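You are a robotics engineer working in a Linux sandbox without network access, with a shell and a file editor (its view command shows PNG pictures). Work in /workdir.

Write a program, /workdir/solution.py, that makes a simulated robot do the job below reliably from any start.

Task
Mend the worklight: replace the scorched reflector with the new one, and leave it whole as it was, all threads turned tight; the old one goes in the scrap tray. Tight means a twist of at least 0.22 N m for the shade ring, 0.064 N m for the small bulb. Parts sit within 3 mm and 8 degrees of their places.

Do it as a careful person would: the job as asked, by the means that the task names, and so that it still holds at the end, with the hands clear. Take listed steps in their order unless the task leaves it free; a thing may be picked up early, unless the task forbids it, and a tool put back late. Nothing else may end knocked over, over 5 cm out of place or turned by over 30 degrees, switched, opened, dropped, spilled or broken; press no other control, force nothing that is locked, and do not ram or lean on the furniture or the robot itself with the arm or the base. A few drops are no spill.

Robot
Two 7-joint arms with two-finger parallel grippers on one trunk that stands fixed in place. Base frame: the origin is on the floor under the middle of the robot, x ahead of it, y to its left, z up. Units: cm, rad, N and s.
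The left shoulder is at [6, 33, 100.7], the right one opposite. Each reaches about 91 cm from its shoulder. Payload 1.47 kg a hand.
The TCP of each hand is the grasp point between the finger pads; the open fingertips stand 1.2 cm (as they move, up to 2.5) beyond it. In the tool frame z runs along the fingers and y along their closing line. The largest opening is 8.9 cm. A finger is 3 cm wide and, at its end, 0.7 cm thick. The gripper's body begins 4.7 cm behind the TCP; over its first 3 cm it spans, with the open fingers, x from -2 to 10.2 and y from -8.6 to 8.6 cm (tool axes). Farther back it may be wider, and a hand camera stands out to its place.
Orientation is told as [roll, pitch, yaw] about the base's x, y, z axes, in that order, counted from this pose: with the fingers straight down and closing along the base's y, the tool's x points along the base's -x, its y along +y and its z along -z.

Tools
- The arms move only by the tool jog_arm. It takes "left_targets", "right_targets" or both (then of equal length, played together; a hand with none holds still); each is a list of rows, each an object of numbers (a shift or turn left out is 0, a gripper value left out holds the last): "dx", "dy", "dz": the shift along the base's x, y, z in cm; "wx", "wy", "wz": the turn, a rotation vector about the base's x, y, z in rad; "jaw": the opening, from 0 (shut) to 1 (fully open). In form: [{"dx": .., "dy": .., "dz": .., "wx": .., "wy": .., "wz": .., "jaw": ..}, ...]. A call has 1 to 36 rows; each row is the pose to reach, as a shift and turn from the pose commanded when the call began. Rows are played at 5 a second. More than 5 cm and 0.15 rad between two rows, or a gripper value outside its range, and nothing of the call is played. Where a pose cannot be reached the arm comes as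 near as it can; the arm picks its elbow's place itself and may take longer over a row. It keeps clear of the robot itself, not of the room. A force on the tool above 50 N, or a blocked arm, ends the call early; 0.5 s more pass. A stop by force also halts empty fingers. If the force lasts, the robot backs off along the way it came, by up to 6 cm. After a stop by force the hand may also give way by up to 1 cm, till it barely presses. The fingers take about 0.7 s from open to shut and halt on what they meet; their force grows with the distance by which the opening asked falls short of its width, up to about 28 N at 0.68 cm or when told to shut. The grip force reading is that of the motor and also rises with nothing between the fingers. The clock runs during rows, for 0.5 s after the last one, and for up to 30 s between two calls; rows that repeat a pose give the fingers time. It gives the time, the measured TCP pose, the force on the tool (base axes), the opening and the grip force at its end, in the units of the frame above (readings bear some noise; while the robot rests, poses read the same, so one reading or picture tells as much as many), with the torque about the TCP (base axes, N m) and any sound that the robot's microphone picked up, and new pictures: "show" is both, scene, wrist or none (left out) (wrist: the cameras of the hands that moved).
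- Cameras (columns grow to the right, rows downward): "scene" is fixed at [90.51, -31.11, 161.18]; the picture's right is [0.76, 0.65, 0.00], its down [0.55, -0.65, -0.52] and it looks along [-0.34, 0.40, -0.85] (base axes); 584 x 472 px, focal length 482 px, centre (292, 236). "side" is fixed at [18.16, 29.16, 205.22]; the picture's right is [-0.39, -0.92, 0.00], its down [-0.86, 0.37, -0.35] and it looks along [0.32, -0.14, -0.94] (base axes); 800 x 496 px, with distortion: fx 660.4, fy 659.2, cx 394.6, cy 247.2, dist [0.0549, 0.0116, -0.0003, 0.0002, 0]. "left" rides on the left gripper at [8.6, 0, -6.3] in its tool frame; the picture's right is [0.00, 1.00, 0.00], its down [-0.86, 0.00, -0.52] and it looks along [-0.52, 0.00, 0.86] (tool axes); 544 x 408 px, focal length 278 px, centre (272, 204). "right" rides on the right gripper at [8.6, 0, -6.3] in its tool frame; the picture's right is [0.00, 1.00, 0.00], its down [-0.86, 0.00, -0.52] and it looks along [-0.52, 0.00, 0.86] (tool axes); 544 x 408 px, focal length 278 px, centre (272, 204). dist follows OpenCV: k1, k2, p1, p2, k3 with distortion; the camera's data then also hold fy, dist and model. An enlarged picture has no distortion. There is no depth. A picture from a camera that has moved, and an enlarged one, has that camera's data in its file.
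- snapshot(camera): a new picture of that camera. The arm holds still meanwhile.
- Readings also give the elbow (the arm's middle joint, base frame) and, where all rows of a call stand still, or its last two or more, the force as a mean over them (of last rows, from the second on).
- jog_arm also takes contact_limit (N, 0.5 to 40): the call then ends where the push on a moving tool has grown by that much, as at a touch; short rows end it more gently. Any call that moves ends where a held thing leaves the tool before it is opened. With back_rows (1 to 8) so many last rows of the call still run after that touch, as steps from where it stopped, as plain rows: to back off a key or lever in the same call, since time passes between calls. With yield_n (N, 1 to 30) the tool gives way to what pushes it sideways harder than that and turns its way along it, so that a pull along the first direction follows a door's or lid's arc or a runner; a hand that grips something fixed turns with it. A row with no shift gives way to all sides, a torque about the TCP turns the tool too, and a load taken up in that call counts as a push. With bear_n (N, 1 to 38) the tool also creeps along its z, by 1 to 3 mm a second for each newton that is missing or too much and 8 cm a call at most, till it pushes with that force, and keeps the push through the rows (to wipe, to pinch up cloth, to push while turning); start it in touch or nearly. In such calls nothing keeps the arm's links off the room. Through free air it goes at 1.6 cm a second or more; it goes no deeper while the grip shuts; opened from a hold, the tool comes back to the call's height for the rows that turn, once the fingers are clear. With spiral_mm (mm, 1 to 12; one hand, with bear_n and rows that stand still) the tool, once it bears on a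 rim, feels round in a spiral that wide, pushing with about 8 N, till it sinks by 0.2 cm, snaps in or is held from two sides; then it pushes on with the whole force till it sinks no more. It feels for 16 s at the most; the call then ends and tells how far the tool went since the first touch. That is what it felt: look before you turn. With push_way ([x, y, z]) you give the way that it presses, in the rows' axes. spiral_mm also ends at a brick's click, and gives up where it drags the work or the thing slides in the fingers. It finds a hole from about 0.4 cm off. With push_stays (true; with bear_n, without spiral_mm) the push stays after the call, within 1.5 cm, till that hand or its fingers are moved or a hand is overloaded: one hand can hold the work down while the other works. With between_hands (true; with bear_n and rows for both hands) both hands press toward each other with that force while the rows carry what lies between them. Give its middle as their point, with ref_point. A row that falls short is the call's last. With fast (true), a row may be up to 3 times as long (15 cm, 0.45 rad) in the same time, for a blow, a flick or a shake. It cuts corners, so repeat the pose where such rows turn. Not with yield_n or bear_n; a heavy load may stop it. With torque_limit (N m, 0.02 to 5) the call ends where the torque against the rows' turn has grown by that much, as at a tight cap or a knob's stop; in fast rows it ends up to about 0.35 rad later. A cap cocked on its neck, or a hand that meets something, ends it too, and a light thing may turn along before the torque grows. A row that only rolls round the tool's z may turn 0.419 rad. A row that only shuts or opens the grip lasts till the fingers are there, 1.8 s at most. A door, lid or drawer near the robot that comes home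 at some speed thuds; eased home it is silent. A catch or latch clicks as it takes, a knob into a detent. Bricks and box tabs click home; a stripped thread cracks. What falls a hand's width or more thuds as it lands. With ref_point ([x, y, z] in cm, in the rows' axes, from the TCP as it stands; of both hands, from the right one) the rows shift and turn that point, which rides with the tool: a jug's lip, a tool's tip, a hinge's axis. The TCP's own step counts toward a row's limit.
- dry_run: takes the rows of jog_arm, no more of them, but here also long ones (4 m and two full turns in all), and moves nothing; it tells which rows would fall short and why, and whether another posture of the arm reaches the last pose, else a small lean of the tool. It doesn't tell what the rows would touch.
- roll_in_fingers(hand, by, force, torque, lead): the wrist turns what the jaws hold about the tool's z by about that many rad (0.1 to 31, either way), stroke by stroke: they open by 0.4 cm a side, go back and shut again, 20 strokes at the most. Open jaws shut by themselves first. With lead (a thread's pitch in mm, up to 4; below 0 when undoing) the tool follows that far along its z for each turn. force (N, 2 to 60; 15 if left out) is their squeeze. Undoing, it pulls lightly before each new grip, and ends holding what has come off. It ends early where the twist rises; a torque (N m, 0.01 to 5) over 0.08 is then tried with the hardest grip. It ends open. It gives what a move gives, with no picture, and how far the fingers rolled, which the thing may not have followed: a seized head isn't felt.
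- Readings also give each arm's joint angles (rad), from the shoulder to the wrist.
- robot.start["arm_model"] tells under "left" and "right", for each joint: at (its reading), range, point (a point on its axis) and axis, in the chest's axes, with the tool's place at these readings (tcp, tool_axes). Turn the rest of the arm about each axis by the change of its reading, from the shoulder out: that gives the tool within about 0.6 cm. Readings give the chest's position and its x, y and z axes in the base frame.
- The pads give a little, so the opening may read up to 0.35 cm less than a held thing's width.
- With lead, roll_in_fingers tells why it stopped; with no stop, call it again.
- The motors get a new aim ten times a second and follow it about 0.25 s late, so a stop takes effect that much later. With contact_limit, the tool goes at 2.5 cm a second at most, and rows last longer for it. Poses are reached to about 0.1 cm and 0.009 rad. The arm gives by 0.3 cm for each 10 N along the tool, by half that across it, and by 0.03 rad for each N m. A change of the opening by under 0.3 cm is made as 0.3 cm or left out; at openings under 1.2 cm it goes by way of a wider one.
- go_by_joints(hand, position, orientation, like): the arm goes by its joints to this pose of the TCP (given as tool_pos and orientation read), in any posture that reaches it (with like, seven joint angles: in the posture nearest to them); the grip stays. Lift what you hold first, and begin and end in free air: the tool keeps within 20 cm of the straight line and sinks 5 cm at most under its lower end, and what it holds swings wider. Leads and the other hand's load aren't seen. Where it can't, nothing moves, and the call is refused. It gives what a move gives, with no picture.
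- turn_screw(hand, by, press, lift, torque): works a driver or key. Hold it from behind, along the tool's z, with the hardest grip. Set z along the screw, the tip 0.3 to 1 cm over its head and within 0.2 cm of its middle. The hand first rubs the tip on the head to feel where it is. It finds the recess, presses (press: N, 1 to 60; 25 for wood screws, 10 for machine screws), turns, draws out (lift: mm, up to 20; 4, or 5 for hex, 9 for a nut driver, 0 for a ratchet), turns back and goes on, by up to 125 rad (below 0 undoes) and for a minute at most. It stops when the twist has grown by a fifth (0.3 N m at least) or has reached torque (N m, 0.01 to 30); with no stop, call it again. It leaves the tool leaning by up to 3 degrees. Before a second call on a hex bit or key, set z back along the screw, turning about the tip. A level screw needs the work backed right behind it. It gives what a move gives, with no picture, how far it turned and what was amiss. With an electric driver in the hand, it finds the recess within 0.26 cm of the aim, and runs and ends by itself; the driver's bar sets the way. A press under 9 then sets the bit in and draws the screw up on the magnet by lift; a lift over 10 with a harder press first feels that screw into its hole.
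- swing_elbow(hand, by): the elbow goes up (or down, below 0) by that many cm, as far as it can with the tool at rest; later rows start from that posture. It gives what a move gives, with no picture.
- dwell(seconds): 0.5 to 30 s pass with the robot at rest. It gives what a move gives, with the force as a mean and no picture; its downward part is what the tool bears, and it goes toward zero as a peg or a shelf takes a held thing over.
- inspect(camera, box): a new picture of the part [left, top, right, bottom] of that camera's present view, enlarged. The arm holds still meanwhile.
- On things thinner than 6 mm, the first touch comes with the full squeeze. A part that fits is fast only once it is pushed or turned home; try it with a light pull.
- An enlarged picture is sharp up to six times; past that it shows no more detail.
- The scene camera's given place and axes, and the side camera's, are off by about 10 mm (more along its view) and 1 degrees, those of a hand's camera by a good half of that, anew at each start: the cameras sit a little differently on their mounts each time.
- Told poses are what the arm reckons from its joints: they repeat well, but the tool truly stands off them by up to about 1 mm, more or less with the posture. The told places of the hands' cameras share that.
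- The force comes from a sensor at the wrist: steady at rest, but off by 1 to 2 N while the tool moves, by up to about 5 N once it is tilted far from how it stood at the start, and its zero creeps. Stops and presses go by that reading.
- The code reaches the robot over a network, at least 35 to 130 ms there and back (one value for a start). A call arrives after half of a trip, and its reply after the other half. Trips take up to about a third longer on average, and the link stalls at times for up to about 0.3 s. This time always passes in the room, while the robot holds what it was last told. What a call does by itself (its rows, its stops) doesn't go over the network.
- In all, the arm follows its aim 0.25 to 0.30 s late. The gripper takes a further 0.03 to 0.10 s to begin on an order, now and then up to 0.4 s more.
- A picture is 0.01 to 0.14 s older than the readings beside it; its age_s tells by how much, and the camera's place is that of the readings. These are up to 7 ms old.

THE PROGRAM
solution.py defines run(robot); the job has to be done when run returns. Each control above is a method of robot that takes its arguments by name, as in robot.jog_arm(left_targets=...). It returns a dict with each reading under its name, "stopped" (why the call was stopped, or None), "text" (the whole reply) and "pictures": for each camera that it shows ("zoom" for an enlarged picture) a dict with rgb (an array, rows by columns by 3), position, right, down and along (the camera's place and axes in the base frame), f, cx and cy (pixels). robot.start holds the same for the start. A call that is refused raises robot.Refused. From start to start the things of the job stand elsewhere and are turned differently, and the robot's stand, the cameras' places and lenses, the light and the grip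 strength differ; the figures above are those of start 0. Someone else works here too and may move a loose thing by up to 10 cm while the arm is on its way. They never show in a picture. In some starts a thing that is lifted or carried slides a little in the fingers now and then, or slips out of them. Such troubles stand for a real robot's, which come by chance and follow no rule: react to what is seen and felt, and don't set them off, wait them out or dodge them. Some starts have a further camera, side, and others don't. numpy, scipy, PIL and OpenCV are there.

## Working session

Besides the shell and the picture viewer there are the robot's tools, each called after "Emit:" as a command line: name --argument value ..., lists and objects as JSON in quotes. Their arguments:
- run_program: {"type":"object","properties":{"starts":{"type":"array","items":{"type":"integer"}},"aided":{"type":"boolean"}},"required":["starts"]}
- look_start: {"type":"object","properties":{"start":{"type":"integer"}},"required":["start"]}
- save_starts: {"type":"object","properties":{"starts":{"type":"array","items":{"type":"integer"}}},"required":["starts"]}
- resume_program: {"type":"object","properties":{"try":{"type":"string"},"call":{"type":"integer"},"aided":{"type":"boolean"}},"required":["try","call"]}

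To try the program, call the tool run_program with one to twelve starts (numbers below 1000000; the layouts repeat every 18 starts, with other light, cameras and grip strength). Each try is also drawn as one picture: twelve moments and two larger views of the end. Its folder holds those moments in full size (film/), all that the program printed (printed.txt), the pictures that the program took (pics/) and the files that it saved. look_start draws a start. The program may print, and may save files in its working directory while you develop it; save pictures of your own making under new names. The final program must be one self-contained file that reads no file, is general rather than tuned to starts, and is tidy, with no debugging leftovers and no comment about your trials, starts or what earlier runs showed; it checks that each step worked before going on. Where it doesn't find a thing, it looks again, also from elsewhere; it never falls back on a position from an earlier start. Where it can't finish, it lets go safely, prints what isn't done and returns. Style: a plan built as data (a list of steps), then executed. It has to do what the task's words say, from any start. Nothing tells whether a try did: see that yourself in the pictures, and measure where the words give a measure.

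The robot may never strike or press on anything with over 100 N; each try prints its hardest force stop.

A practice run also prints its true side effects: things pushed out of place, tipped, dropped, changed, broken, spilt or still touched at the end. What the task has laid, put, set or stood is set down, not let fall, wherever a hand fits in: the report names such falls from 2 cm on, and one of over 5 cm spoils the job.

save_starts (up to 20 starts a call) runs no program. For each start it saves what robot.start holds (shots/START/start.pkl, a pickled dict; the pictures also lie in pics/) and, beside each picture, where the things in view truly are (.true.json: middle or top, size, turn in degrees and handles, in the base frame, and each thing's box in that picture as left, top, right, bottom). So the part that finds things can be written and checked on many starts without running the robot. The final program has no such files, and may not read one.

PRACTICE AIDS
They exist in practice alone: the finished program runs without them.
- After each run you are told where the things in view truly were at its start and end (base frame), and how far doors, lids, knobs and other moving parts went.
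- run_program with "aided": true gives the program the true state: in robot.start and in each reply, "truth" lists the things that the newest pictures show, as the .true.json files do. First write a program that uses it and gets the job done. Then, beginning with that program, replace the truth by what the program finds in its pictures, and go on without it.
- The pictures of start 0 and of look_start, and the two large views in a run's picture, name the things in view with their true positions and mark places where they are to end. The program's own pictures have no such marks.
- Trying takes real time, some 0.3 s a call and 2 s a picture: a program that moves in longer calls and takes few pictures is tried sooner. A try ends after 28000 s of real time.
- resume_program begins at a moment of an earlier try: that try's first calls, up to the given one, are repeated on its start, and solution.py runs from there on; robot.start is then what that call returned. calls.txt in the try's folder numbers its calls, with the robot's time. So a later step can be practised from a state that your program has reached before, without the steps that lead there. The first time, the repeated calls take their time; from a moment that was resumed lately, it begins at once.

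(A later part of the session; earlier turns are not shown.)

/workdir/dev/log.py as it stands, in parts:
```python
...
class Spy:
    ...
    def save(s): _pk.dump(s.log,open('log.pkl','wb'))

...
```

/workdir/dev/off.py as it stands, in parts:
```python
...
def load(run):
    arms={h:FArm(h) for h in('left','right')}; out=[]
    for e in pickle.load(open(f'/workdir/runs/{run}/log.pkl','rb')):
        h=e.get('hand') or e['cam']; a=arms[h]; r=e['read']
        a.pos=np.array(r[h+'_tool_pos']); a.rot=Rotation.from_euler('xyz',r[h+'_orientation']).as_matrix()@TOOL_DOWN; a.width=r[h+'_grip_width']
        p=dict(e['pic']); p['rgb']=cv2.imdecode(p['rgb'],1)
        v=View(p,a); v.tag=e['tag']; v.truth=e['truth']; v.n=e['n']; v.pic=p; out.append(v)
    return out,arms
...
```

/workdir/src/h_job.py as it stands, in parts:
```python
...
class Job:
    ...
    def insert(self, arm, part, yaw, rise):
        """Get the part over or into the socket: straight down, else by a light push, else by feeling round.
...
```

Emit:
run_program --starts '[312,313,314,315,316,317,318,319,320,321,322,323]'

```text
start 312: the program ran to its end; ended at 903 s after 368 calls; force stops 0; side effects: none; picture: runs/048_start312/film.png
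truly, at the start (base frame, cm): worklight middle [49.7, 2.9, 77.3], turned -125.0 degrees; new reflector middle [50.3, 29.6, 73.5], turned 98.0 degrees; shade ring middle [49.7, 2.9, 81.5], turned -125.0 degrees; small bulb middle [49.7, 2.9, 84.3], turned -125.0 degrees; wire guard middle [49.7, 2.9, 85.4], turned -125.0 degrees; scorched reflector middle [49.7, 2.9, 81.9], turned -125.0 degrees; scrap tray top [52.6, -29.4, 72.4], turned -96.0 degrees; scrap tray middle [52.6, -29.4, 73.7], turned -96.0 degrees; worklight leaflet middle [79.2, -11.3, 85.3], turned -90.0 degrees
truly, at the end (base frame, cm): worklight middle [49.7, 2.8, 77.3], turned -126.0 degrees; new reflector middle [49.7, 2.9, 81.9], turned 66.0 degrees; shade ring middle [49.7, 2.8, 81.5], turned 59.0 degrees; small bulb middle [49.7, 2.8, 84.3], turned 53.0 degrees; wire guard middle [49.7, 2.8, 85.4], turned -124.0 degrees; scorched reflector middle [52.5, -29.4, 73.9], turned -87.0 degrees; scrap tray top [52.6, -29.4, 72.4], turned -96.0 degrees; steel pliers middle [60.2, 63.2, 80.9], turned -90.0 degrees; pliers handle middle [59.7, 64.4, 81.0], turned to 0.0 degrees (shut 0.0, open 36.0); glass cup middle [71.6, 63.9, 83.9], turned -90.0 degrees; insulating tape roll middle [66.4, 67.1, 81.4], turned -70.0 degrees; black screwdriver middle [61.6, 72.0, 81.4], turned 95.0 degrees; plug cover middle [68.3, 47.0, 73.1], turned 48.0 degrees; lead plug middle [68.3, 47.0, 72.4], turned 48.0 degrees; left box flap middle [79.7, 54.9, 79.0], turned to 204.0 degrees (shut 0.0, open 204.0); white plug middle [78.3, 49.1, 76.0], turned 100.0 degrees
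truly, parts that move: outlet switch turns from -12 (shut) to 12 (open) degrees: -12 at the start, -12 to -12 on the way, -12 at the end; lamp switch turns from -12 (shut) to 12 (open) degrees: -12 at the start, -12 to -12 on the way, -12 at the end; top bench drawer slides from 0 (shut) to 414 (open) mm: 0 at the start, 0 to 0 on the way, 0 at the end; pliers handle turns from 0 (shut) to 36 (open) degrees: 0 at the start, 0 to 0 on the way, 0 at the end; left box flap turns from 0 (shut) to 204 (open) degrees: 204 at the start, 204 to 204 on the way, 204 at the end; right box flap turns from 0 (shut) to 212 (open) degrees: 212 at the start, 212 to 212 on the way, 212 at the end
Trouble: the shade ring did not go onto the lamp.
Done: the worklight is whole again, and the scorched reflector is in the tray.

start 313: the program ran to its end; ended at 823 s after 327 calls; force stops 0; side effects: none; picture: runs/048_start313/film.png
truly, at the start (base frame, cm): worklight middle [64.6, 5.7, 77.3], turned -104.0 degrees; new reflector middle [65.4, 25.8, 73.5], turned 90.0 degrees; shade ring middle [64.6, 5.7, 81.5], turned -104.0 degrees; small bulb middle [64.6, 5.7, 84.3], turned -104.0 degrees; wire guard middle [64.6, 5.7, 85.4], turned -104.0 degrees; scorched reflector middle [64.6, 5.7, 81.9], turned -104.0 degrees; scrap tray top [72.4, -20.8, 72.4], turned -102.0 degrees; scrap tray middle [72.4, -20.8, 73.7], turned -102.0 degrees
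truly, at the end (base frame, cm): worklight middle [64.6, 5.8, 77.3], turned -105.0 degrees; new reflector middle [64.6, 5.9, 81.9], turned 75.0 degrees; shade ring middle [64.6, 5.8, 81.5], turned -123.0 degrees; small bulb middle [64.6, 5.8, 84.3], turned 76.0 degrees; wire guard middle [64.6, 5.8, 85.4], turned -99.0 degrees; scorched reflector middle [72.6, -20.7, 73.9], turned -140.0 degrees; scrap tray top [72.4, -20.8, 72.4], turned -102.0 degrees; extension cord middle [63.2, 58.2, 67.3]; white plug middle [88.7, 52.0, 76.1], turned 172.0 degrees; three-way socket block middle [83.7, 42.3, 73.0], turned -171.0 degrees; white plug middle [88.9, 47.6, 74.6], turned 1.0 degrees; white plug middle [89.1, 44.7, 75.6], turned -161.0 degrees; white plug middle [91.3, 49.1, 75.0], turned -5.0 degrees; white plug middle [91.3, 42.0, 76.6], turned 109.0 degrees; white plug middle [93.3, 54.1, 76.0], turned 100.0 degrees
truly, parts that move: pliers handle turns from 0 (shut) to 36 (open) degrees: 0 at the start, 0 to 0 on the way, 0 at the end; right box flap turns from 0 (shut) to 212 (open) degrees: 212 at the start, 212 to 212 on the way, 212 at the end; outlet switch turns from -12 (shut) to 12 (open) degrees: -12 at the start, -12 to -12 on the way, -12 at the end
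Done: the worklight is whole again, and the scorched reflector is in the tray.

start 314: the program ran to its end; ended at 816 s after 320 calls; force stops 0; side effects: none; picture: runs/048_start314/film.png
truly, at the start (base frame, cm): worklight middle [57.2, 4.5, 77.3], turned -87.0 degrees; new reflector middle [55.2, 26.5, 73.5], turned -88.0 degrees; shade ring middle [57.2, 4.5, 81.5], turned -87.0 degrees; small bulb middle [57.2, 4.5, 84.3], turned -87.0 degrees; wire guard middle [57.2, 4.5, 85.4], turned -87.0 degrees; scorched reflector middle [57.2, 4.5, 81.9], turned -87.0 degrees; scrap tray top [59.9, -27.1, 72.4], turned -109.0 degrees; three-way socket block middle [73.7, 37.3, 73.0], turned -171.0 degrees; orange tester screwdriver middle [73.0, 25.1, 72.6], turned -12.0 degrees; white plug middle [81.3, 37.0, 76.6], turned 109.0 degrees; white plug middle [79.1, 39.7, 75.6], turned -161.0 degrees; white plug middle [77.2, 22.9, 74.0], turned 161.0 degrees; plug cover middle [73.3, 47.0, 73.1], turned 48.0 degrees; right box flap middle [84.7, 33.5, 78.7], turned to 212.0 degrees (shut 0.0, open 212.0); white plug middle [78.7, 47.0, 76.1], turned 172.0 degrees; white plug middle [78.9, 42.6, 74.6], turned 1.0 degrees
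truly, at the end (base frame, cm): worklight middle [57.2, 4.5, 77.3], turned -88.0 degrees; new reflector middle [57.2, 4.6, 81.9], turned -112.0 degrees; shade ring middle [57.2, 4.5, 81.5], turned 94.0 degrees; small bulb middle [57.2, 4.5, 84.3], turned -107.0 degrees; wire guard middle [57.2, 4.5, 85.4], turned -87.0 degrees; scorched reflector middle [59.5, -26.9, 73.9], turned -118.0 degrees; scrap tray top [59.9, -27.1, 72.4], turned -109.0 degrees; pliers handle middle [64.7, 64.4, 81.0], turned to 0.0 degrees (shut 0.0, open 36.0); steel pliers middle [65.2, 63.2, 80.9], turned -90.0 degrees; insulating tape roll middle [71.4, 67.1, 81.4], turned -70.0 degrees; glass cup middle [76.6, 63.9, 83.9], turned -90.0 degrees; black screwdriver middle [66.6, 72.0, 81.4], turned 95.0 degrees; plug cover middle [73.3, 47.0, 73.1], turned 48.0 degrees; extension cord middle [53.2, 53.2, 67.3]; lead plug middle [73.3, 47.0, 72.4], turned 48.0 degrees; white plug middle [78.7, 47.0, 76.1], turned 172.0 degrees
truly, parts that move: right box flap turns from 0 (shut) to 212 (open) degrees: 212 at the start, 212 to 212 on the way, 212 at the end; lamp switch turns from -12 (shut) to 12 (open) degrees: -12 at the start, -12 to -12 on the way, -12 at the end; outlet switch turns from -12 (shut) to 12 (open) degrees: -12 at the start, -12 to -12 on the way, -12 at the end; pliers handle turns from 0 (shut) to 36 (open) degrees: 0 at the start, 0 to 0 on the way, 0 at the end
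Done: the worklight is whole again, and the scorched reflector is in the tray.

start 315: the program ran to its end; ended at 858 s after 328 calls; force stops 0; side effects: none; picture: runs/048_start315/film.png
truly, at the start (base frame, cm): worklight middle [65.7, -17.7, 77.3], turned -118.0 degrees; new reflector middle [66.2, 17.6, 73.5], turned 1.0 degrees; shade ring middle [65.7, -17.7, 81.5], turned -118.0 degrees; small bulb middle [65.7, -17.7, 84.3], turned -118.0 degrees; wire guard middle [65.7, -17.7, 85.4], turned -118.0 degrees; scorched reflector middle [65.7, -17.7, 81.9], turned -118.0 degrees; scrap tray top [70.6, -45.0, 72.4], turned -82.0 degrees; scrap tray middle [70.6, -45.0, 73.7], turned -82.0 degrees
truly, at the end (base frame, cm): worklight middle [65.7, -17.7, 77.3], turned -120.0 degrees; new reflector middle [65.8, -17.6, 81.9], turned -70.0 degrees; shade ring middle [65.7, -17.7, 81.5], turned -132.0 degrees; small bulb middle [65.7, -17.7, 84.3], turned -129.0 degrees; wire guard middle [65.7, -17.7, 85.4], turned -119.0 degrees; scorched reflector middle [70.6, -44.9, 73.9], turned -155.0 degrees; scrap tray top [70.6, -45.0, 72.4], turned -82.0 degrees; pliers handle middle [74.7, 54.4, 81.0], turned to 0.0 degrees (shut 0.0, open 36.0); steel pliers middle [75.2, 53.2, 80.9], turned -90.0 degrees; black screwdriver middle [76.6, 62.0, 81.4], turned 95.0 degrees; insulating tape roll middle [81.4, 57.1, 81.4], turned -70.0 degrees; scrap tray middle [70.6, -45.0, 73.7], turned -82.0 degrees; glass cup middle [86.6, 53.9, 83.9], turned -90.0 degrees; extension cord middle [63.2, 43.2, 67.3]; black lamp plug middle [88.5, -50.9, 72.7], turned -150.0 degrees
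truly, parts that move: pliers handle turns from 0 (shut) to 36 (open) degrees: 0 at the start, 0 to 0 on the way, 0 at the end; outlet switch turns from -12 (shut) to 12 (open) degrees: -12 at the start, -12 to -12 on the way, -12 at the end; lamp switch turns from -12 (shut) to 12 (open) degrees: -12 at the start, -12 to -12 on the way, -12 at the end
Done: the worklight is whole again, and the scorched reflector is in the tray.

start 316: the program ran to its end; ended at 867 s after 332 calls; force stops 0; side effects: none; picture: runs/048_start316/film.png
truly, at the start (base frame, cm): worklight middle [64.0, -6.4, 77.3], turned -63.0 degrees; new reflector middle [69.8, 14.7, 73.5], turned -1.0 degrees; shade ring middle [64.0, -6.4, 81.5], turned -63.0 degrees; small bulb middle [64.0, -6.4, 84.3], turned -63.0 degrees; wire guard middle [64.0, -6.4, 85.4], turned -63.0 degrees; scorched reflector middle [64.0, -6.4, 81.9], turned -63.0 degrees; scrap tray top [68.0, -34.1, 72.4], turned -86.0 degrees; scrap tray middle [68.0, -34.1, 73.7], turned -86.0 degrees
truly, at the end (base frame, cm): worklight middle [64.0, -6.4, 77.3], turned -65.0 degrees; new reflector middle [63.9, -6.4, 81.9], turned -46.0 degrees; shade ring middle [64.0, -6.4, 81.5], turned 88.0 degrees; small bulb middle [64.0, -6.4, 84.3], turned -63.0 degrees; wire guard middle [64.0, -6.4, 85.4], turned -60.0 degrees; scorched reflector middle [68.1, -33.8, 73.9], turned -89.0 degrees; scrap tray top [68.0, -34.1, 72.4], turned -86.0 degrees; pliers handle middle [74.7, 54.4, 81.0], turned to 0.0 degrees (shut 0.0, open 36.0); steel pliers middle [75.2, 53.2, 80.9], turned -90.0 degrees; black screwdriver middle [76.6, 62.0, 81.4], turned 95.0 degrees; insulating tape roll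 middle [81.4, 57.1, 81.4], turned -70.0 degrees; glass cup middle [86.6, 53.9, 83.9], turned -90.0 degrees; extension cord middle [63.2, 43.2, 67.3]; scrap tray middle [68.0, -34.1, 73.7], turned -86.0 degrees; plug cover middle [83.3, 37.0, 73.1], turned 48.0 degrees; black lamp plug middle [88.5, -50.9, 72.7], turned -150.0 degrees
truly, parts that move: pliers handle turns from 0 (shut) to 36 (open) degrees: 0 at the start, 0 to 0 on the way, 0 at the end; outlet switch turns from -12 (shut) to 12 (open) degrees: -12 at the start, -12 to -12 on the way, -12 at the end; lamp switch turns from -12 (shut) to 12 (open) degrees: -12 at the start, -12 to -12 on the way, -12 at the end; top bench drawer slides from 0 (shut) to 414 (open) mm: 0 at the start, 0 to 0 on the way, 0 at the end; right box flap turns from 0 (shut) to 212 (open) degrees: 212 at the start, 212 to 212 on the way, 212 at the end
Done: the worklight is whole again, and the scorched reflector is in the tray.

start 317: the program ran to its end; ended at 831 s after 322 calls; force stops 0; side effects: none; picture: runs/048_start317/film.png
truly, at the start (base frame, cm): worklight middle [55.0, 1.6, 77.3], turned -55.0 degrees; new reflector middle [55.7, 23.3, 73.5], turned -97.0 degrees; shade ring middle [55.0, 1.6, 81.5], turned -55.0 degrees; small bulb middle [55.0, 1.6, 84.3], turned -55.0 degrees; wire guard middle [55.0, 1.6, 85.4], turned -55.0 degrees; scorched reflector middle [55.0, 1.6, 81.9], turned -55.0 degrees; scrap tray top [58.0, -25.0, 72.4], turned -85.0 degrees; scrap tray middle [58.0, -25.0, 73.7], turned -85.0 degrees
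truly, at the end (base frame, cm): worklight middle [55.1, 1.6, 77.3], turned -58.0 degrees; new reflector middle [55.2, 1.7, 81.9], turned -122.0 degrees; shade ring middle [55.1, 1.6, 81.5], turned 121.0 degrees; small bulb middle [55.1, 1.6, 84.3], turned 122.0 degrees; wire guard middle [55.1, 1.6, 85.4], turned -49.0 degrees; scorched reflector middle [57.9, -25.0, 73.9], turned 10.0 degrees; scrap tray top [58.0, -25.0, 72.4], turned -85.0 degrees; extension cord middle [53.2, 48.2, 67.3]; plug cover middle [73.3, 42.0, 73.1], turned 48.0 degrees; lead plug middle [73.3, 42.0, 72.4], turned 48.0 degrees; three-way socket block middle [73.7, 32.3, 73.0], turned -171.0 degrees; white plug middle [79.1, 34.7, 75.6], turned -161.0 degrees; scrap tray middle [58.0, -25.0, 73.7], turned -85.0 degrees; white plug middle [81.3, 32.0, 76.6], turned 109.0 degrees; lamp cord middle [83.3, -67.6, 72.3]; outlet switch middle [86.9, -40.2, 75.9], turned to -12.0 degrees (shut -12.0, open 12.0)
truly, parts that move: outlet switch turns from -12 (shut) to 12 (open) degrees: -12 at the start, -12 to -12 on the way, -12 at the end; lamp switch turns from -12 (shut) to 12 (open) degrees: -12 at the start, -12 to -12 on the way, -12 at the end; pliers handle turns from 0 (shut) to 36 (open) degrees: 0 at the start, 0 to 0 on the way, 0 at the end; right box flap turns from 0 (shut) to 212 (open) degrees: 212 at the start, 212 to 212 on the way, 212 at the end
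Done: the worklight is whole again, and the scorched reflector is in the tray.

start 318: the program ran to its end; ended at 802 s after 322 calls; force stops 0; side effects: none; picture: runs/048_start318/film.png
truly, at the start (base frame, cm): worklight middle [50.5, -0.1, 77.3], turned -59.0 degrees; new reflector middle [50.5, 23.5, 73.5], turned 76.0 degrees; shade ring middle [50.5, -0.1, 81.5], turned -59.0 degrees; small bulb middle [50.5, -0.1, 84.3], turned -59.0 degrees; wire guard middle [50.5, -0.1, 85.4], turned -59.0 degrees; scorched reflector middle [50.5, -0.1, 81.9], turned -59.0 degrees; scrap tray top [58.3, -32.0, 72.4], turned -92.0 degrees
truly, at the end (base frame, cm): worklight middle [50.5, 0.0, 77.3], turned -61.0 degrees; new reflector middle [50.4, 0.0, 81.9], turned 50.0 degrees; shade ring middle [50.5, 0.0, 81.5], turned 115.0 degrees; small bulb middle [50.5, 0.0, 84.3], turned 118.0 degrees; wire guard middle [50.5, 0.0, 85.4], turned -53.0 degrees; scorched reflector middle [58.0, -32.0, 73.9], turned -84.0 degrees; scrap tray top [58.3, -32.0, 72.4], turned -92.0 degrees; glass cup middle [71.6, 58.9, 83.9], turned -90.0 degrees; left box flap middle [79.7, 49.9, 79.0], turned to 204.0 degrees (shut 0.0, open 204.0); plug cover middle [68.3, 42.0, 73.1], turned 48.0 degrees; white plug middle [73.7, 42.0, 76.1], turned 172.0 degrees; lead plug middle [68.3, 42.0, 72.4], turned 48.0 degrees; black lamp plug middle [73.5, -45.9, 72.7], turned -150.0 degrees; white plug middle [78.3, 44.1, 76.0], turned 100.0 degrees; extension cord middle [48.2, 48.2, 67.3]; white plug middle [76.3, 39.1, 75.0], turned -5.0 degrees
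truly, parts that move: outlet switch turns from -12 (shut) to 12 (open) degrees: -12 at the start, -12 to -12 on the way, -12 at the end; lamp switch turns from -12 (shut) to 12 (open) degrees: -12 at the start, -12 to -12 on the way, -12 at the end; top bench drawer slides from 0 (shut) to 414 (open) mm: 0 at the start, 0 to 0 on the way, 0 at the end; pliers handle turns from 0 (shut) to 36 (open) degrees: 0 at the start, 0 to 0 on the way, 0 at the end; left box flap turns from 0 (shut) to 204 (open) degrees: 204 at the start, 204 to 204 on the way, 204 at the end; right box flap turns from 0 (shut) to 212 (open) degrees: 212 at the start, 212 to 212 on the way, 212 at the end
Done: the worklight is whole again, and the scorched reflector is in the tray.

start 319: the program ran to its end; ended at 892 s after 336 calls; force stops 0; side effects: none; picture: runs/048_start319/film.png
truly, at the start (base frame, cm): worklight middle [67.2, -12.6, 77.3], turned -67.0 degrees; new reflector middle [61.1, 19.2, 73.5], turned 91.0 degrees; shade ring middle [67.2, -12.6, 81.5], turned -67.0 degrees; small bulb middle [67.2, -12.6, 84.3], turned -67.0 degrees; wire guard middle [67.2, -12.6, 85.4], turned -67.0 degrees; scorched reflector middle [67.2, -12.6, 81.9], turned -67.0 degrees; scrap tray top [63.1, -36.3, 72.4], turned -89.0 degrees
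truly, at the end (base frame, cm): worklight middle [67.2, -12.6, 77.3], turned -68.0 degrees; new reflector middle [67.3, -12.5, 81.9], turned 19.0 degrees; shade ring middle [67.2, -12.6, 81.5], turned -85.0 degrees; small bulb middle [67.2, -12.6, 84.3], turned -73.0 degrees; wire guard middle [67.2, -12.6, 85.4], turned -68.0 degrees; scorched reflector middle [63.2, -35.9, 73.9], turned -90.0 degrees; scrap tray top [63.1, -36.3, 72.4], turned -89.0 degrees; extension cord middle [58.2, 48.2, 67.3]; scrap tray middle [63.1, -36.3, 73.7], turned -89.0 degrees; plug cover middle [78.3, 42.0, 73.1], turned 48.0 degrees; lead plug middle [78.3, 42.0, 72.4], turned 48.0 degrees; brass pin middle [79.3, 39.8, 72.6], turned 48.0 degrees; white plug middle [83.7, 42.0, 76.1], turned 172.0 degrees; brass pin middle [80.6, 41.3, 72.6], turned 48.0 degrees; black lamp plug middle [83.5, -45.9, 72.7], turned -150.0 degrees; white plug middle [85.9, 44.8, 74.6], turned 135.0 degrees
truly, parts that move: pliers handle turns from 0 (shut) to 36 (open) degrees: 0 at the start, 0 to 0 on the way, 0 at the end; outlet switch turns from -12 (shut) to 12 (open) degrees: -12 at the start, -12 to -12 on the way, -12 at the end; lamp switch turns from -12 (shut) to 12 (open) degrees: -12 at the start, -12 to -12 on the way, -12 at the end; top bench drawer slides from 0 (shut) to 414 (open) mm: 0 at the start, 0 to 0 on the way, 0 at the end
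Done: the worklight is whole again, and the scorched reflector is in the tray.

start 320: the program ran to its end; ended at 852 s after 343 calls; force stops 0; side effects: none; picture: runs/048_start320/film.png
truly, at the start (base frame, cm): worklight middle [54.1, 15.4, 77.3], turned -100.0 degrees; new reflector middle [59.2, 37.3, 73.5], turned 2.0 degrees; shade ring middle [54.1, 15.4, 81.5], turned -100.0 degrees; small bulb middle [54.1, 15.4, 84.3], turned -100.0 degrees; wire guard middle [54.1, 15.4, 85.4], turned -100.0 degrees; scorched reflector middle [54.1, 15.4, 81.9], turned -100.0 degrees; scrap tray top [62.8, -24.7, 72.4], turned -85.0 degrees
truly, at the end (base frame, cm): worklight middle [54.1, 15.5, 77.3], turned -105.0 degrees; new reflector middle [54.1, 15.6, 81.9], turned -40.0 degrees; shade ring middle [54.1, 15.5, 81.5], turned -140.0 degrees; small bulb middle [54.1, 15.5, 84.3], turned -122.0 degrees; wire guard middle [54.1, 15.5, 85.4], turned -89.0 degrees; scorched reflector middle [62.4, -24.4, 73.9], turned -136.0 degrees; scrap tray top [62.8, -24.7, 72.4], turned -85.0 degrees; plug cover middle [73.3, 52.0, 73.1], turned 48.0 degrees; white plug middle [78.7, 52.0, 76.1], turned 172.0 degrees; brass pin middle [74.3, 49.9, 72.6], turned 48.0 degrees; extension cord middle [53.2, 58.2, 67.3]; brass pin middle [75.6, 51.3, 72.6], turned 48.0 degrees; three-way socket block middle [73.6, 42.4, 73.0], turned -171.0 degrees; white plug middle [78.9, 47.6, 74.6], turned 1.0 degrees; white plug middle [80.9, 54.8, 74.6], turned 135.0 degrees; white plug middle [79.1, 44.7, 75.6], turned -161.0 degrees
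truly, parts that move: lamp switch turns from -12 (shut) to 12 (open) degrees: -12 at the start, -12 to -12 on the way, -12 at the end; pliers handle turns from 0 (shut) to 36 (open) degrees: 0 at the start, 0 to 0 on the way, 0 at the end; outlet switch turns from -12 (shut) to 12 (open) degrees: -12 at the start, -12 to -12 on the way, -12 at the end
Trouble: the left arm was stopped: stopped in row 7 (left hand): the held thing left the tool; the commanded pose is now the measured one.
Done: the worklight is whole again, and the scorched reflector is in the tray.

start 321: the program ran to its end; ended at 845 s after 330 calls; force stops 0; side effects: none; picture: runs/048_start321/film.png
truly, at the start (base frame, cm): worklight middle [64.1, -14.4, 77.3], turned -105.0 degrees; new reflector middle [55.3, 22.5, 73.5], turned 150.0 degrees; shade ring middle [64.1, -14.4, 81.5], turned -105.0 degrees; small bulb middle [64.1, -14.4, 84.3], turned -105.0 degrees; wire guard middle [64.1, -14.4, 85.4], turned -105.0 degrees; scorched reflector middle [64.1, -14.4, 81.9], turned -105.0 degrees; scrap tray top [61.0, -36.8, 72.4], turned -80.0 degrees; scrap tray middle [61.0, -36.8, 73.7], turned -80.0 degrees
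truly, at the end (base frame, cm): worklight middle [64.1, -14.4, 77.3], turned -106.0 degrees; new reflector middle [64.1, -14.5, 81.9], turned 85.0 degrees; shade ring middle [64.1, -14.4, 81.5], turned -112.0 degrees; small bulb middle [64.1, -14.4, 84.3], turned -102.0 degrees; wire guard middle [64.1, -14.4, 85.4], turned -104.0 degrees; scorched reflector middle [61.0, -36.5, 73.9], turned -150.0 degrees; scrap tray top [61.0, -36.8, 72.4], turned -80.0 degrees; scrap tray middle [61.0, -36.8, 73.7], turned -80.0 degrees; extension cord middle [53.2, 48.2, 67.3]; plug cover middle [73.3, 42.0, 73.1], turned 48.0 degrees; lead plug middle [73.3, 42.0, 72.4], turned 48.0 degrees; left box flap middle [84.7, 49.8, 79.0], turned to 204.0 degrees (shut 0.0, open 204.0); black lamp plug middle [78.5, -45.9, 72.7], turned -150.0 degrees; white plug middle [83.3, 44.1, 76.0], turned 100.0 degrees; white plug middle [81.3, 39.1, 75.0], turned -5.0 degrees; three-way socket block middle [73.7, 32.3, 73.0], turned -171.0 degrees
truly, parts that move: outlet switch turns from -12 (shut) to 12 (open) degrees: -12 at the start, -12 to -12 on the way, -12 at the end; lamp switch turns from -12 (shut) to 12 (open) degrees: -12 at the start, -12 to -12 on the way, -12 at the end; pliers handle turns from 0 (shut) to 36 (open) degrees: 0 at the start, 0 to 0 on the way, 0 at the end; left box flap turns from 0 (shut) to 204 (open) degrees: 204 at the start, 204 to 204 on the way, 204 at the end; top bench drawer slides from 0 (shut) to 414 (open) mm: 0 at the start, 0 to 0 on the way, 0 at the end
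Done: the worklight is whole again, and the scorched reflector is in the tray.

start 322: the program ran to its end; ended at 943 s after 388 calls; force stops 0; side effects: none; picture: runs/048_start322/film.png
truly, at the start (base frame, cm): worklight middle [58.6, 9.6, 77.3], turned -60.0 degrees; new reflector middle [58.5, 30.7, 73.5], turned -18.0 degrees; shade ring middle [58.6, 9.6, 81.5], turned -60.0 degrees; small bulb middle [58.6, 9.6, 84.3], turned -60.0 degrees; wire guard middle [58.6, 9.6, 85.4], turned -60.0 degrees; scorched reflector middle [58.6, 9.6, 81.9], turned -60.0 degrees; scrap tray top [63.1, -23.0, 72.4], turned -91.0 degrees
truly, at the end (base frame, cm): worklight middle [58.5, 9.6, 77.3], turned -64.0 degrees; new reflector middle [58.6, 9.7, 81.9], turned -48.0 degrees; shade ring middle [58.5, 9.6, 81.5], turned -123.0 degrees; small bulb middle [58.5, 9.6, 84.3], turned -85.0 degrees; wire guard middle [58.5, 9.6, 85.4], turned -60.0 degrees; scorched reflector middle [63.0, -21.5, 73.9], turned 10.0 degrees; scrap tray top [63.1, -23.0, 72.4], turned -91.0 degrees; pliers handle middle [69.7, 64.4, 81.0], turned to 0.0 degrees (shut 0.0, open 36.0); steel pliers middle [70.2, 63.2, 80.9], turned -90.0 degrees; insulating tape roll middle [76.4, 67.1, 81.4], turned -70.0 degrees; black screwdriver middle [71.6, 72.0, 81.4], turned 95.0 degrees; glass cup middle [81.6, 63.9, 83.9], turned -90.0 degrees; extension cord middle [58.2, 53.2, 67.3]; plug cover middle [78.3, 47.0, 73.1], turned 48.0 degrees; lead plug middle [78.3, 47.0, 72.4], turned 48.0 degrees; white plug middle [83.7, 47.0, 76.1], turned 172.0 degrees
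truly, parts that move: pliers handle turns from 0 (shut) to 36 (open) degrees: 0 at the start, 0 to 0 on the way, 0 at the end; outlet switch turns from -12 (shut) to 12 (open) degrees: -12 at the start, -12 to -12 on the way, -12 at the end
Trouble: the shade ring did not go onto the lamp.
Done: the worklight is whole again, and the scorched reflector is in the tray.

start 323: the program ran to its end; ended at 894 s after 334 calls; force stops 0; side effects: none; picture: runs/048_start323/film.png
truly, at the start (base frame, cm): worklight middle [50.9, 9.5, 77.3], turned -101.0 degrees; new reflector middle [50.6, 34.2, 73.5], turned 122.0 degrees; shade ring middle [50.9, 9.5, 81.5], turned -101.0 degrees; small bulb middle [50.9, 9.5, 84.3], turned -101.0 degrees; wire guard middle [50.9, 9.5, 85.4], turned -101.0 degrees; scorched reflector middle [50.9, 9.5, 81.9], turned -101.0 degrees; scrap tray top [54.0, -29.7, 72.4], turned -92.0 degrees; scrap tray middle [54.0, -29.7, 73.7], turned -92.0 degrees; worklight leaflet middle [78.5, -5.4, 85.3], turned -88.0 degrees; orange tester screwdriver middle [68.0, 30.1, 72.6], turned -12.0 degrees; white plug middle [72.2, 27.9, 74.0], turned 161.0 degrees; three-way socket block middle [68.7, 42.3, 73.0], turned -171.0 degrees
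truly, at the end (base frame, cm): worklight middle [50.9, 9.5, 77.3], turned -100.0 degrees; new reflector middle [50.8, 9.5, 81.9], turned 89.0 degrees; shade ring middle [50.9, 9.5, 81.5], turned -79.0 degrees; small bulb middle [50.9, 9.5, 84.3], turned -131.0 degrees; wire guard middle [50.9, 9.5, 85.4], turned -101.0 degrees; scorched reflector middle [54.1, -29.2, 73.9], turned -33.0 degrees; scrap tray top [54.0, -29.7, 72.4], turned -92.0 degrees; steel pliers middle [60.2, 68.2, 80.9], turned -90.0 degrees; pliers handle middle [59.7, 69.4, 81.0], turned to 0.0 degrees (shut 0.0, open 36.0); left box flap middle [79.7, 59.9, 79.0], turned to 204.0 degrees (shut 0.0, open 204.0); three-way socket block middle [68.7, 42.3, 73.0], turned -171.0 degrees; extension cord middle [48.2, 58.2, 67.3]; lamp cord middle [78.3, -57.6, 72.3]; cardboard box middle [79.9, 49.1, 75.9], turned -90.0 degrees; back box flap middle [88.3, 49.1, 82.4], turned to 100.0 degrees (shut 0.0, open 100.0); scrap tray middle [54.0, -29.7, 73.7], turned -92.0 degrees
truly, parts that move: outlet switch turns from -12 (shut) to 12 (open) degrees: -12 at the start, -12 to -12 on the way, -12 at the end; lamp switch turns from -12 (shut) to 12 (open) degrees: -12 at the start, -12 to -12 on the way, -12 at the end; top bench drawer slides from 0 (shut) to 414 (open) mm: 0 at the start, 0 to 0 on the way, 0 at the end; kitchen scale tare button slides from 0 (shut) to 2 (open) mm: -0 at the start, -0 to -0 on the way, -0 at the end; pliers handle turns from 0 (shut) to 36 (open) degrees: 0 at the start, 0 to 0 on the way, 0 at the end; left box flap turns from 0 (shut) to 204 (open) degrees: 204 at the start, 204 to 204 on the way, 204 at the end; back box flap turns from 0 (shut) to 100 (open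) degrees: 100 at the start, 100 to 100 on the way, 100 at the end
Done: the worklight is whole again, and the scorched reflector is in the tray.
```

```bash
cd /workdir && for s in 312 320 322; do echo $s: $(ls runs/048_start$s/pics | grep png | sed 's/.png//;s/_left/l/;s/_right/r/;s/_zoom/z/' | tail -n +17 | tr '\n' ' '); done
```

```text
312: 053l 056l 066l 067z 071l 072z 081l 084l 088l 095l 096z 101l 102z 109l 113l 116l 121l 128l 129z 133l 134z 142l 146r 151l 154l 158l 159z 163l 164z 176l 182r 187l 190l 195l 197l 198z 202l 203z 205l 206z 216l 220l 223l 227l 229l 230z 233l 234z 236l 237z 249l 250z 260l 265l 269l 272l 275l 276z 279l 280z 282l 283z 297l 309l 312l 315l 318l 320l 321z 325l 326z 328l 329z 339l 368l 371l 374l 379l 381l 382z 385l 386z 388l 389z 399l
320: 054l 057l 069l 072l 076l 086l 087z 091l 092z 100l 103l 107l 113l 121l 122z 125l 126z 135l 138l 142l 147l 153l 154z 158l 159z 167l 171r 173r 177r 181r 182z 185r 186z 196r 199r 204l 207l 212l 214l 215z 218l 219z 221l 222z 233l 236l 239l 242l 244l 245z 248l 249z 251l 252z 267l 279l 282l 285l 289l 291l 292z 295l 296z 298l 299z 312l 344l 347l 350l 353l 355l 356z 359l 360z 362l 363z 375l
322: 055l 058l 067l 068z 072l 073z 084l 088l 092l 097l 103l 104z 107l 108z 120l 124l 127l 132l 138l 139z 144l 145z 156l 160r 165l 169l 173l 174z 178l 179z 186l 191r 197l 201l 204l 206l 207z 211l 212z 214l 215z 224l 227l 231l 235l 237l 238z 241l 242z 244l 245z 258l 259z 266l 272l 275l 279l 281l 282z 285l 286z 288l 289z 307l 322l 326l 331l 335l 337l 338z 341l 342z 344l 345z 356l 391l 394l 397l 400l 402l 403z 406l 407z 409l 410z 421l
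```

```bash
cd /workdir && cat > dev/mm.py <<'E'
from PIL import Image, ImageDraw
import json,sys,glob
def m(items,out,cols=4,W=340,H=255):
    im=Image.new('RGB',(W*cols,H*((len(items)+cols-1)//cols)))
    for i,(run,n) in enumerate(items):
        f=glob.glob(f'/workdir/runs/{run}/pics/{n:03d}_*.png')[0]
        p=Image.open(f).convert('RGB').resize((W,H)); j=json.load(open(f[:-3]+'json'))
        ImageDraw.Draw(p).text((4,4),f"{run[-3:]} {n} {j['position']}",fill=(255,255,0))
        im.paste(p,((i%cols)*W,(i//cols)*H))
    im.save(out)
E
python - <<'E'
import sys; sys.path.insert(0,'/workdir/dev')
from mm import m
m([('048_start312',n) for n in (234,237,250,283)]+[('048_start322',n) for n in (242,245,259,289)]+[('048_start320',n) for n in (57,69,72,76)],'/tmp/a.png')
E
sed -n 44,66p runs/048_start320/calls.txt | tr '\n' ';'; echo; sed -n 203,222p runs/048_start312/calls.txt | tr '\n' ';'; echo; sed -n 207,228p runs/048_start322/calls.txt | tr '\n' ';'
```

```text
44 115.0 s jog_arm;45 117.4 s jog_arm;46 118.6 s jog_arm;47 119.8 s jog_arm;48 121.0 s jog_arm;49 123.0 s jog_arm;50 124.4 s jog_arm;51 125.6 s jog_arm;52 127.2 s jog_arm;53 127.3 s snapshot;54 129.9 s jog_arm;55 129.9 s snapshot;56 131.2 s jog_arm;57 132.0 s jog_arm;58 135.4 s jog_arm;59 135.5 s snapshot;60 136.7 s jog_arm;61 137.5 s jog_arm;62 139.7 s jog_arm;63 140.9 s jog_arm;64 142.2 s jog_arm;65 143.4 s jog_arm;66 145.8 s jog_arm;
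203 516.9 s snapshot;204 517.2 s inspect;205 518.3 s jog_arm;206 518.5 s snapshot;207 520.2 s inspect;208 521.5 s jog_arm;209 523.1 s jog_arm;210 524.0 s jog_arm;211 524.9 s jog_arm;212 527.1 s jog_arm;213 529.6 s jog_arm;214 536.5 s jog_arm;215 537.7 s jog_arm;216 541.4 s jog_arm;217 546.0 s jog_arm;218 546.1 s snapshot;219 547.9 s inspect;220 549.3 s jog_arm;221 550.2 s jog_arm;222 552.2 s jog_arm;
207 532.5 s jog_arm;208 535.6 s jog_arm;209 535.7 s snapshot;210 536.1 s inspect;211 537.2 s jog_arm;212 537.3 s snapshot;213 539.2 s inspect;214 540.5 s jog_arm;215 541.4 s jog_arm;216 542.3 s jog_arm;217 544.0 s jog_arm;218 544.9 s jog_arm;219 547.1 s jog_arm;220 549.6 s jog_arm;221 554.0 s jog_arm;222 555.3 s jog_arm;223 558.7 s jog_arm;224 563.2 s jog_arm;225 563.4 s snapshot;226 564.9 s inspect;227 566.5 s jog_arm;228 568.6 s jog_arm;
```

View /tmp/a.png

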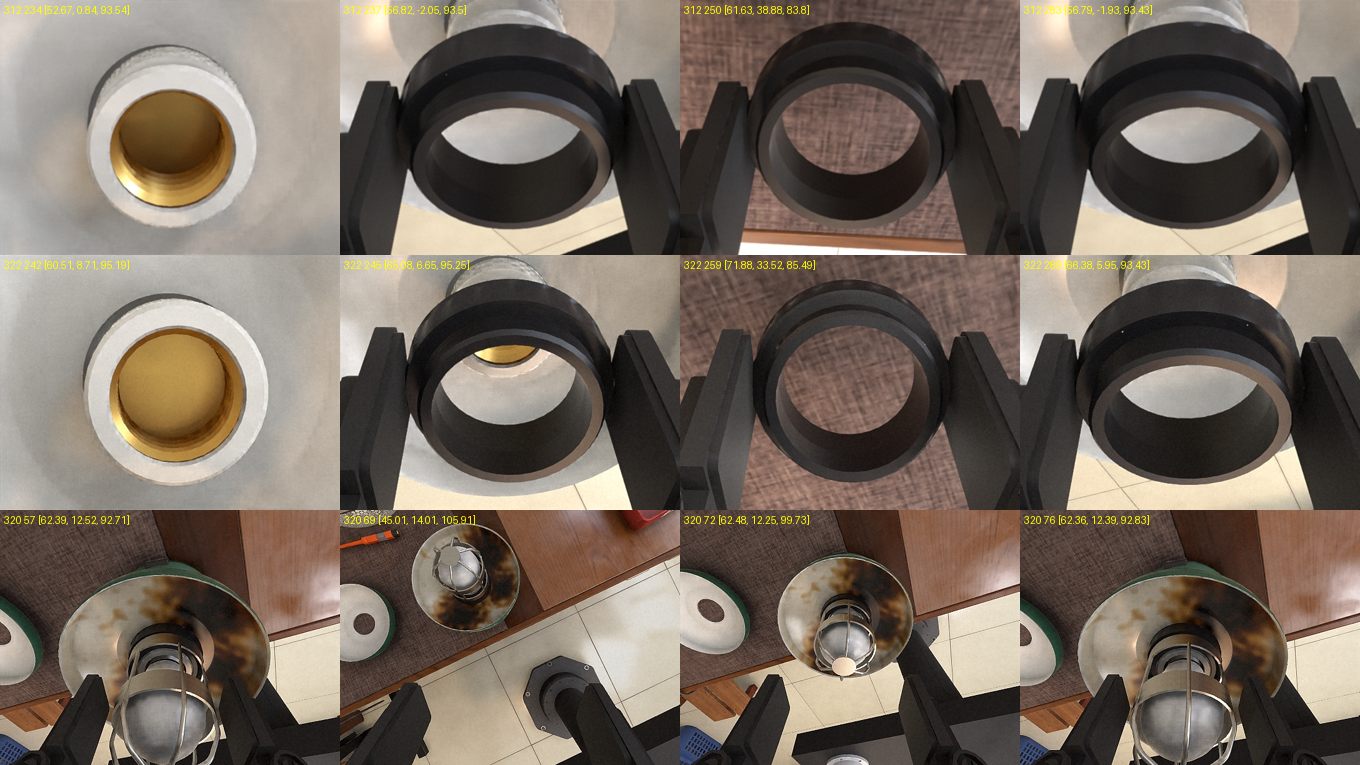

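```bash
cd /workdir && cmp solution.py runs/048_start323/solution.py && echo same && grep -c "open(\|pickle\|truth\|imwrite" solution.py
```

```text
same
0
```

View /workdir/runs/048_start320/film.png

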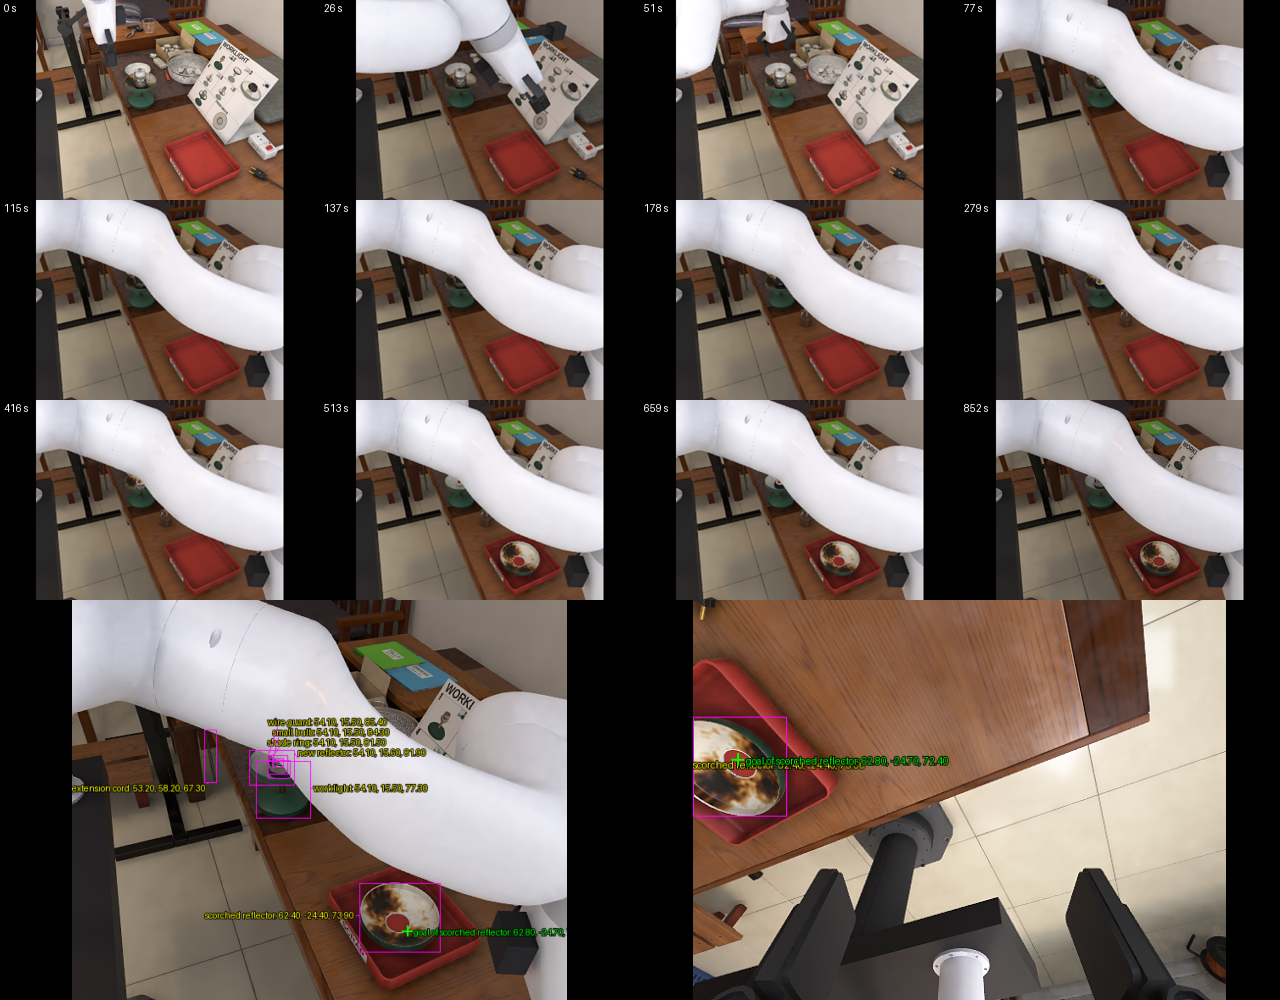

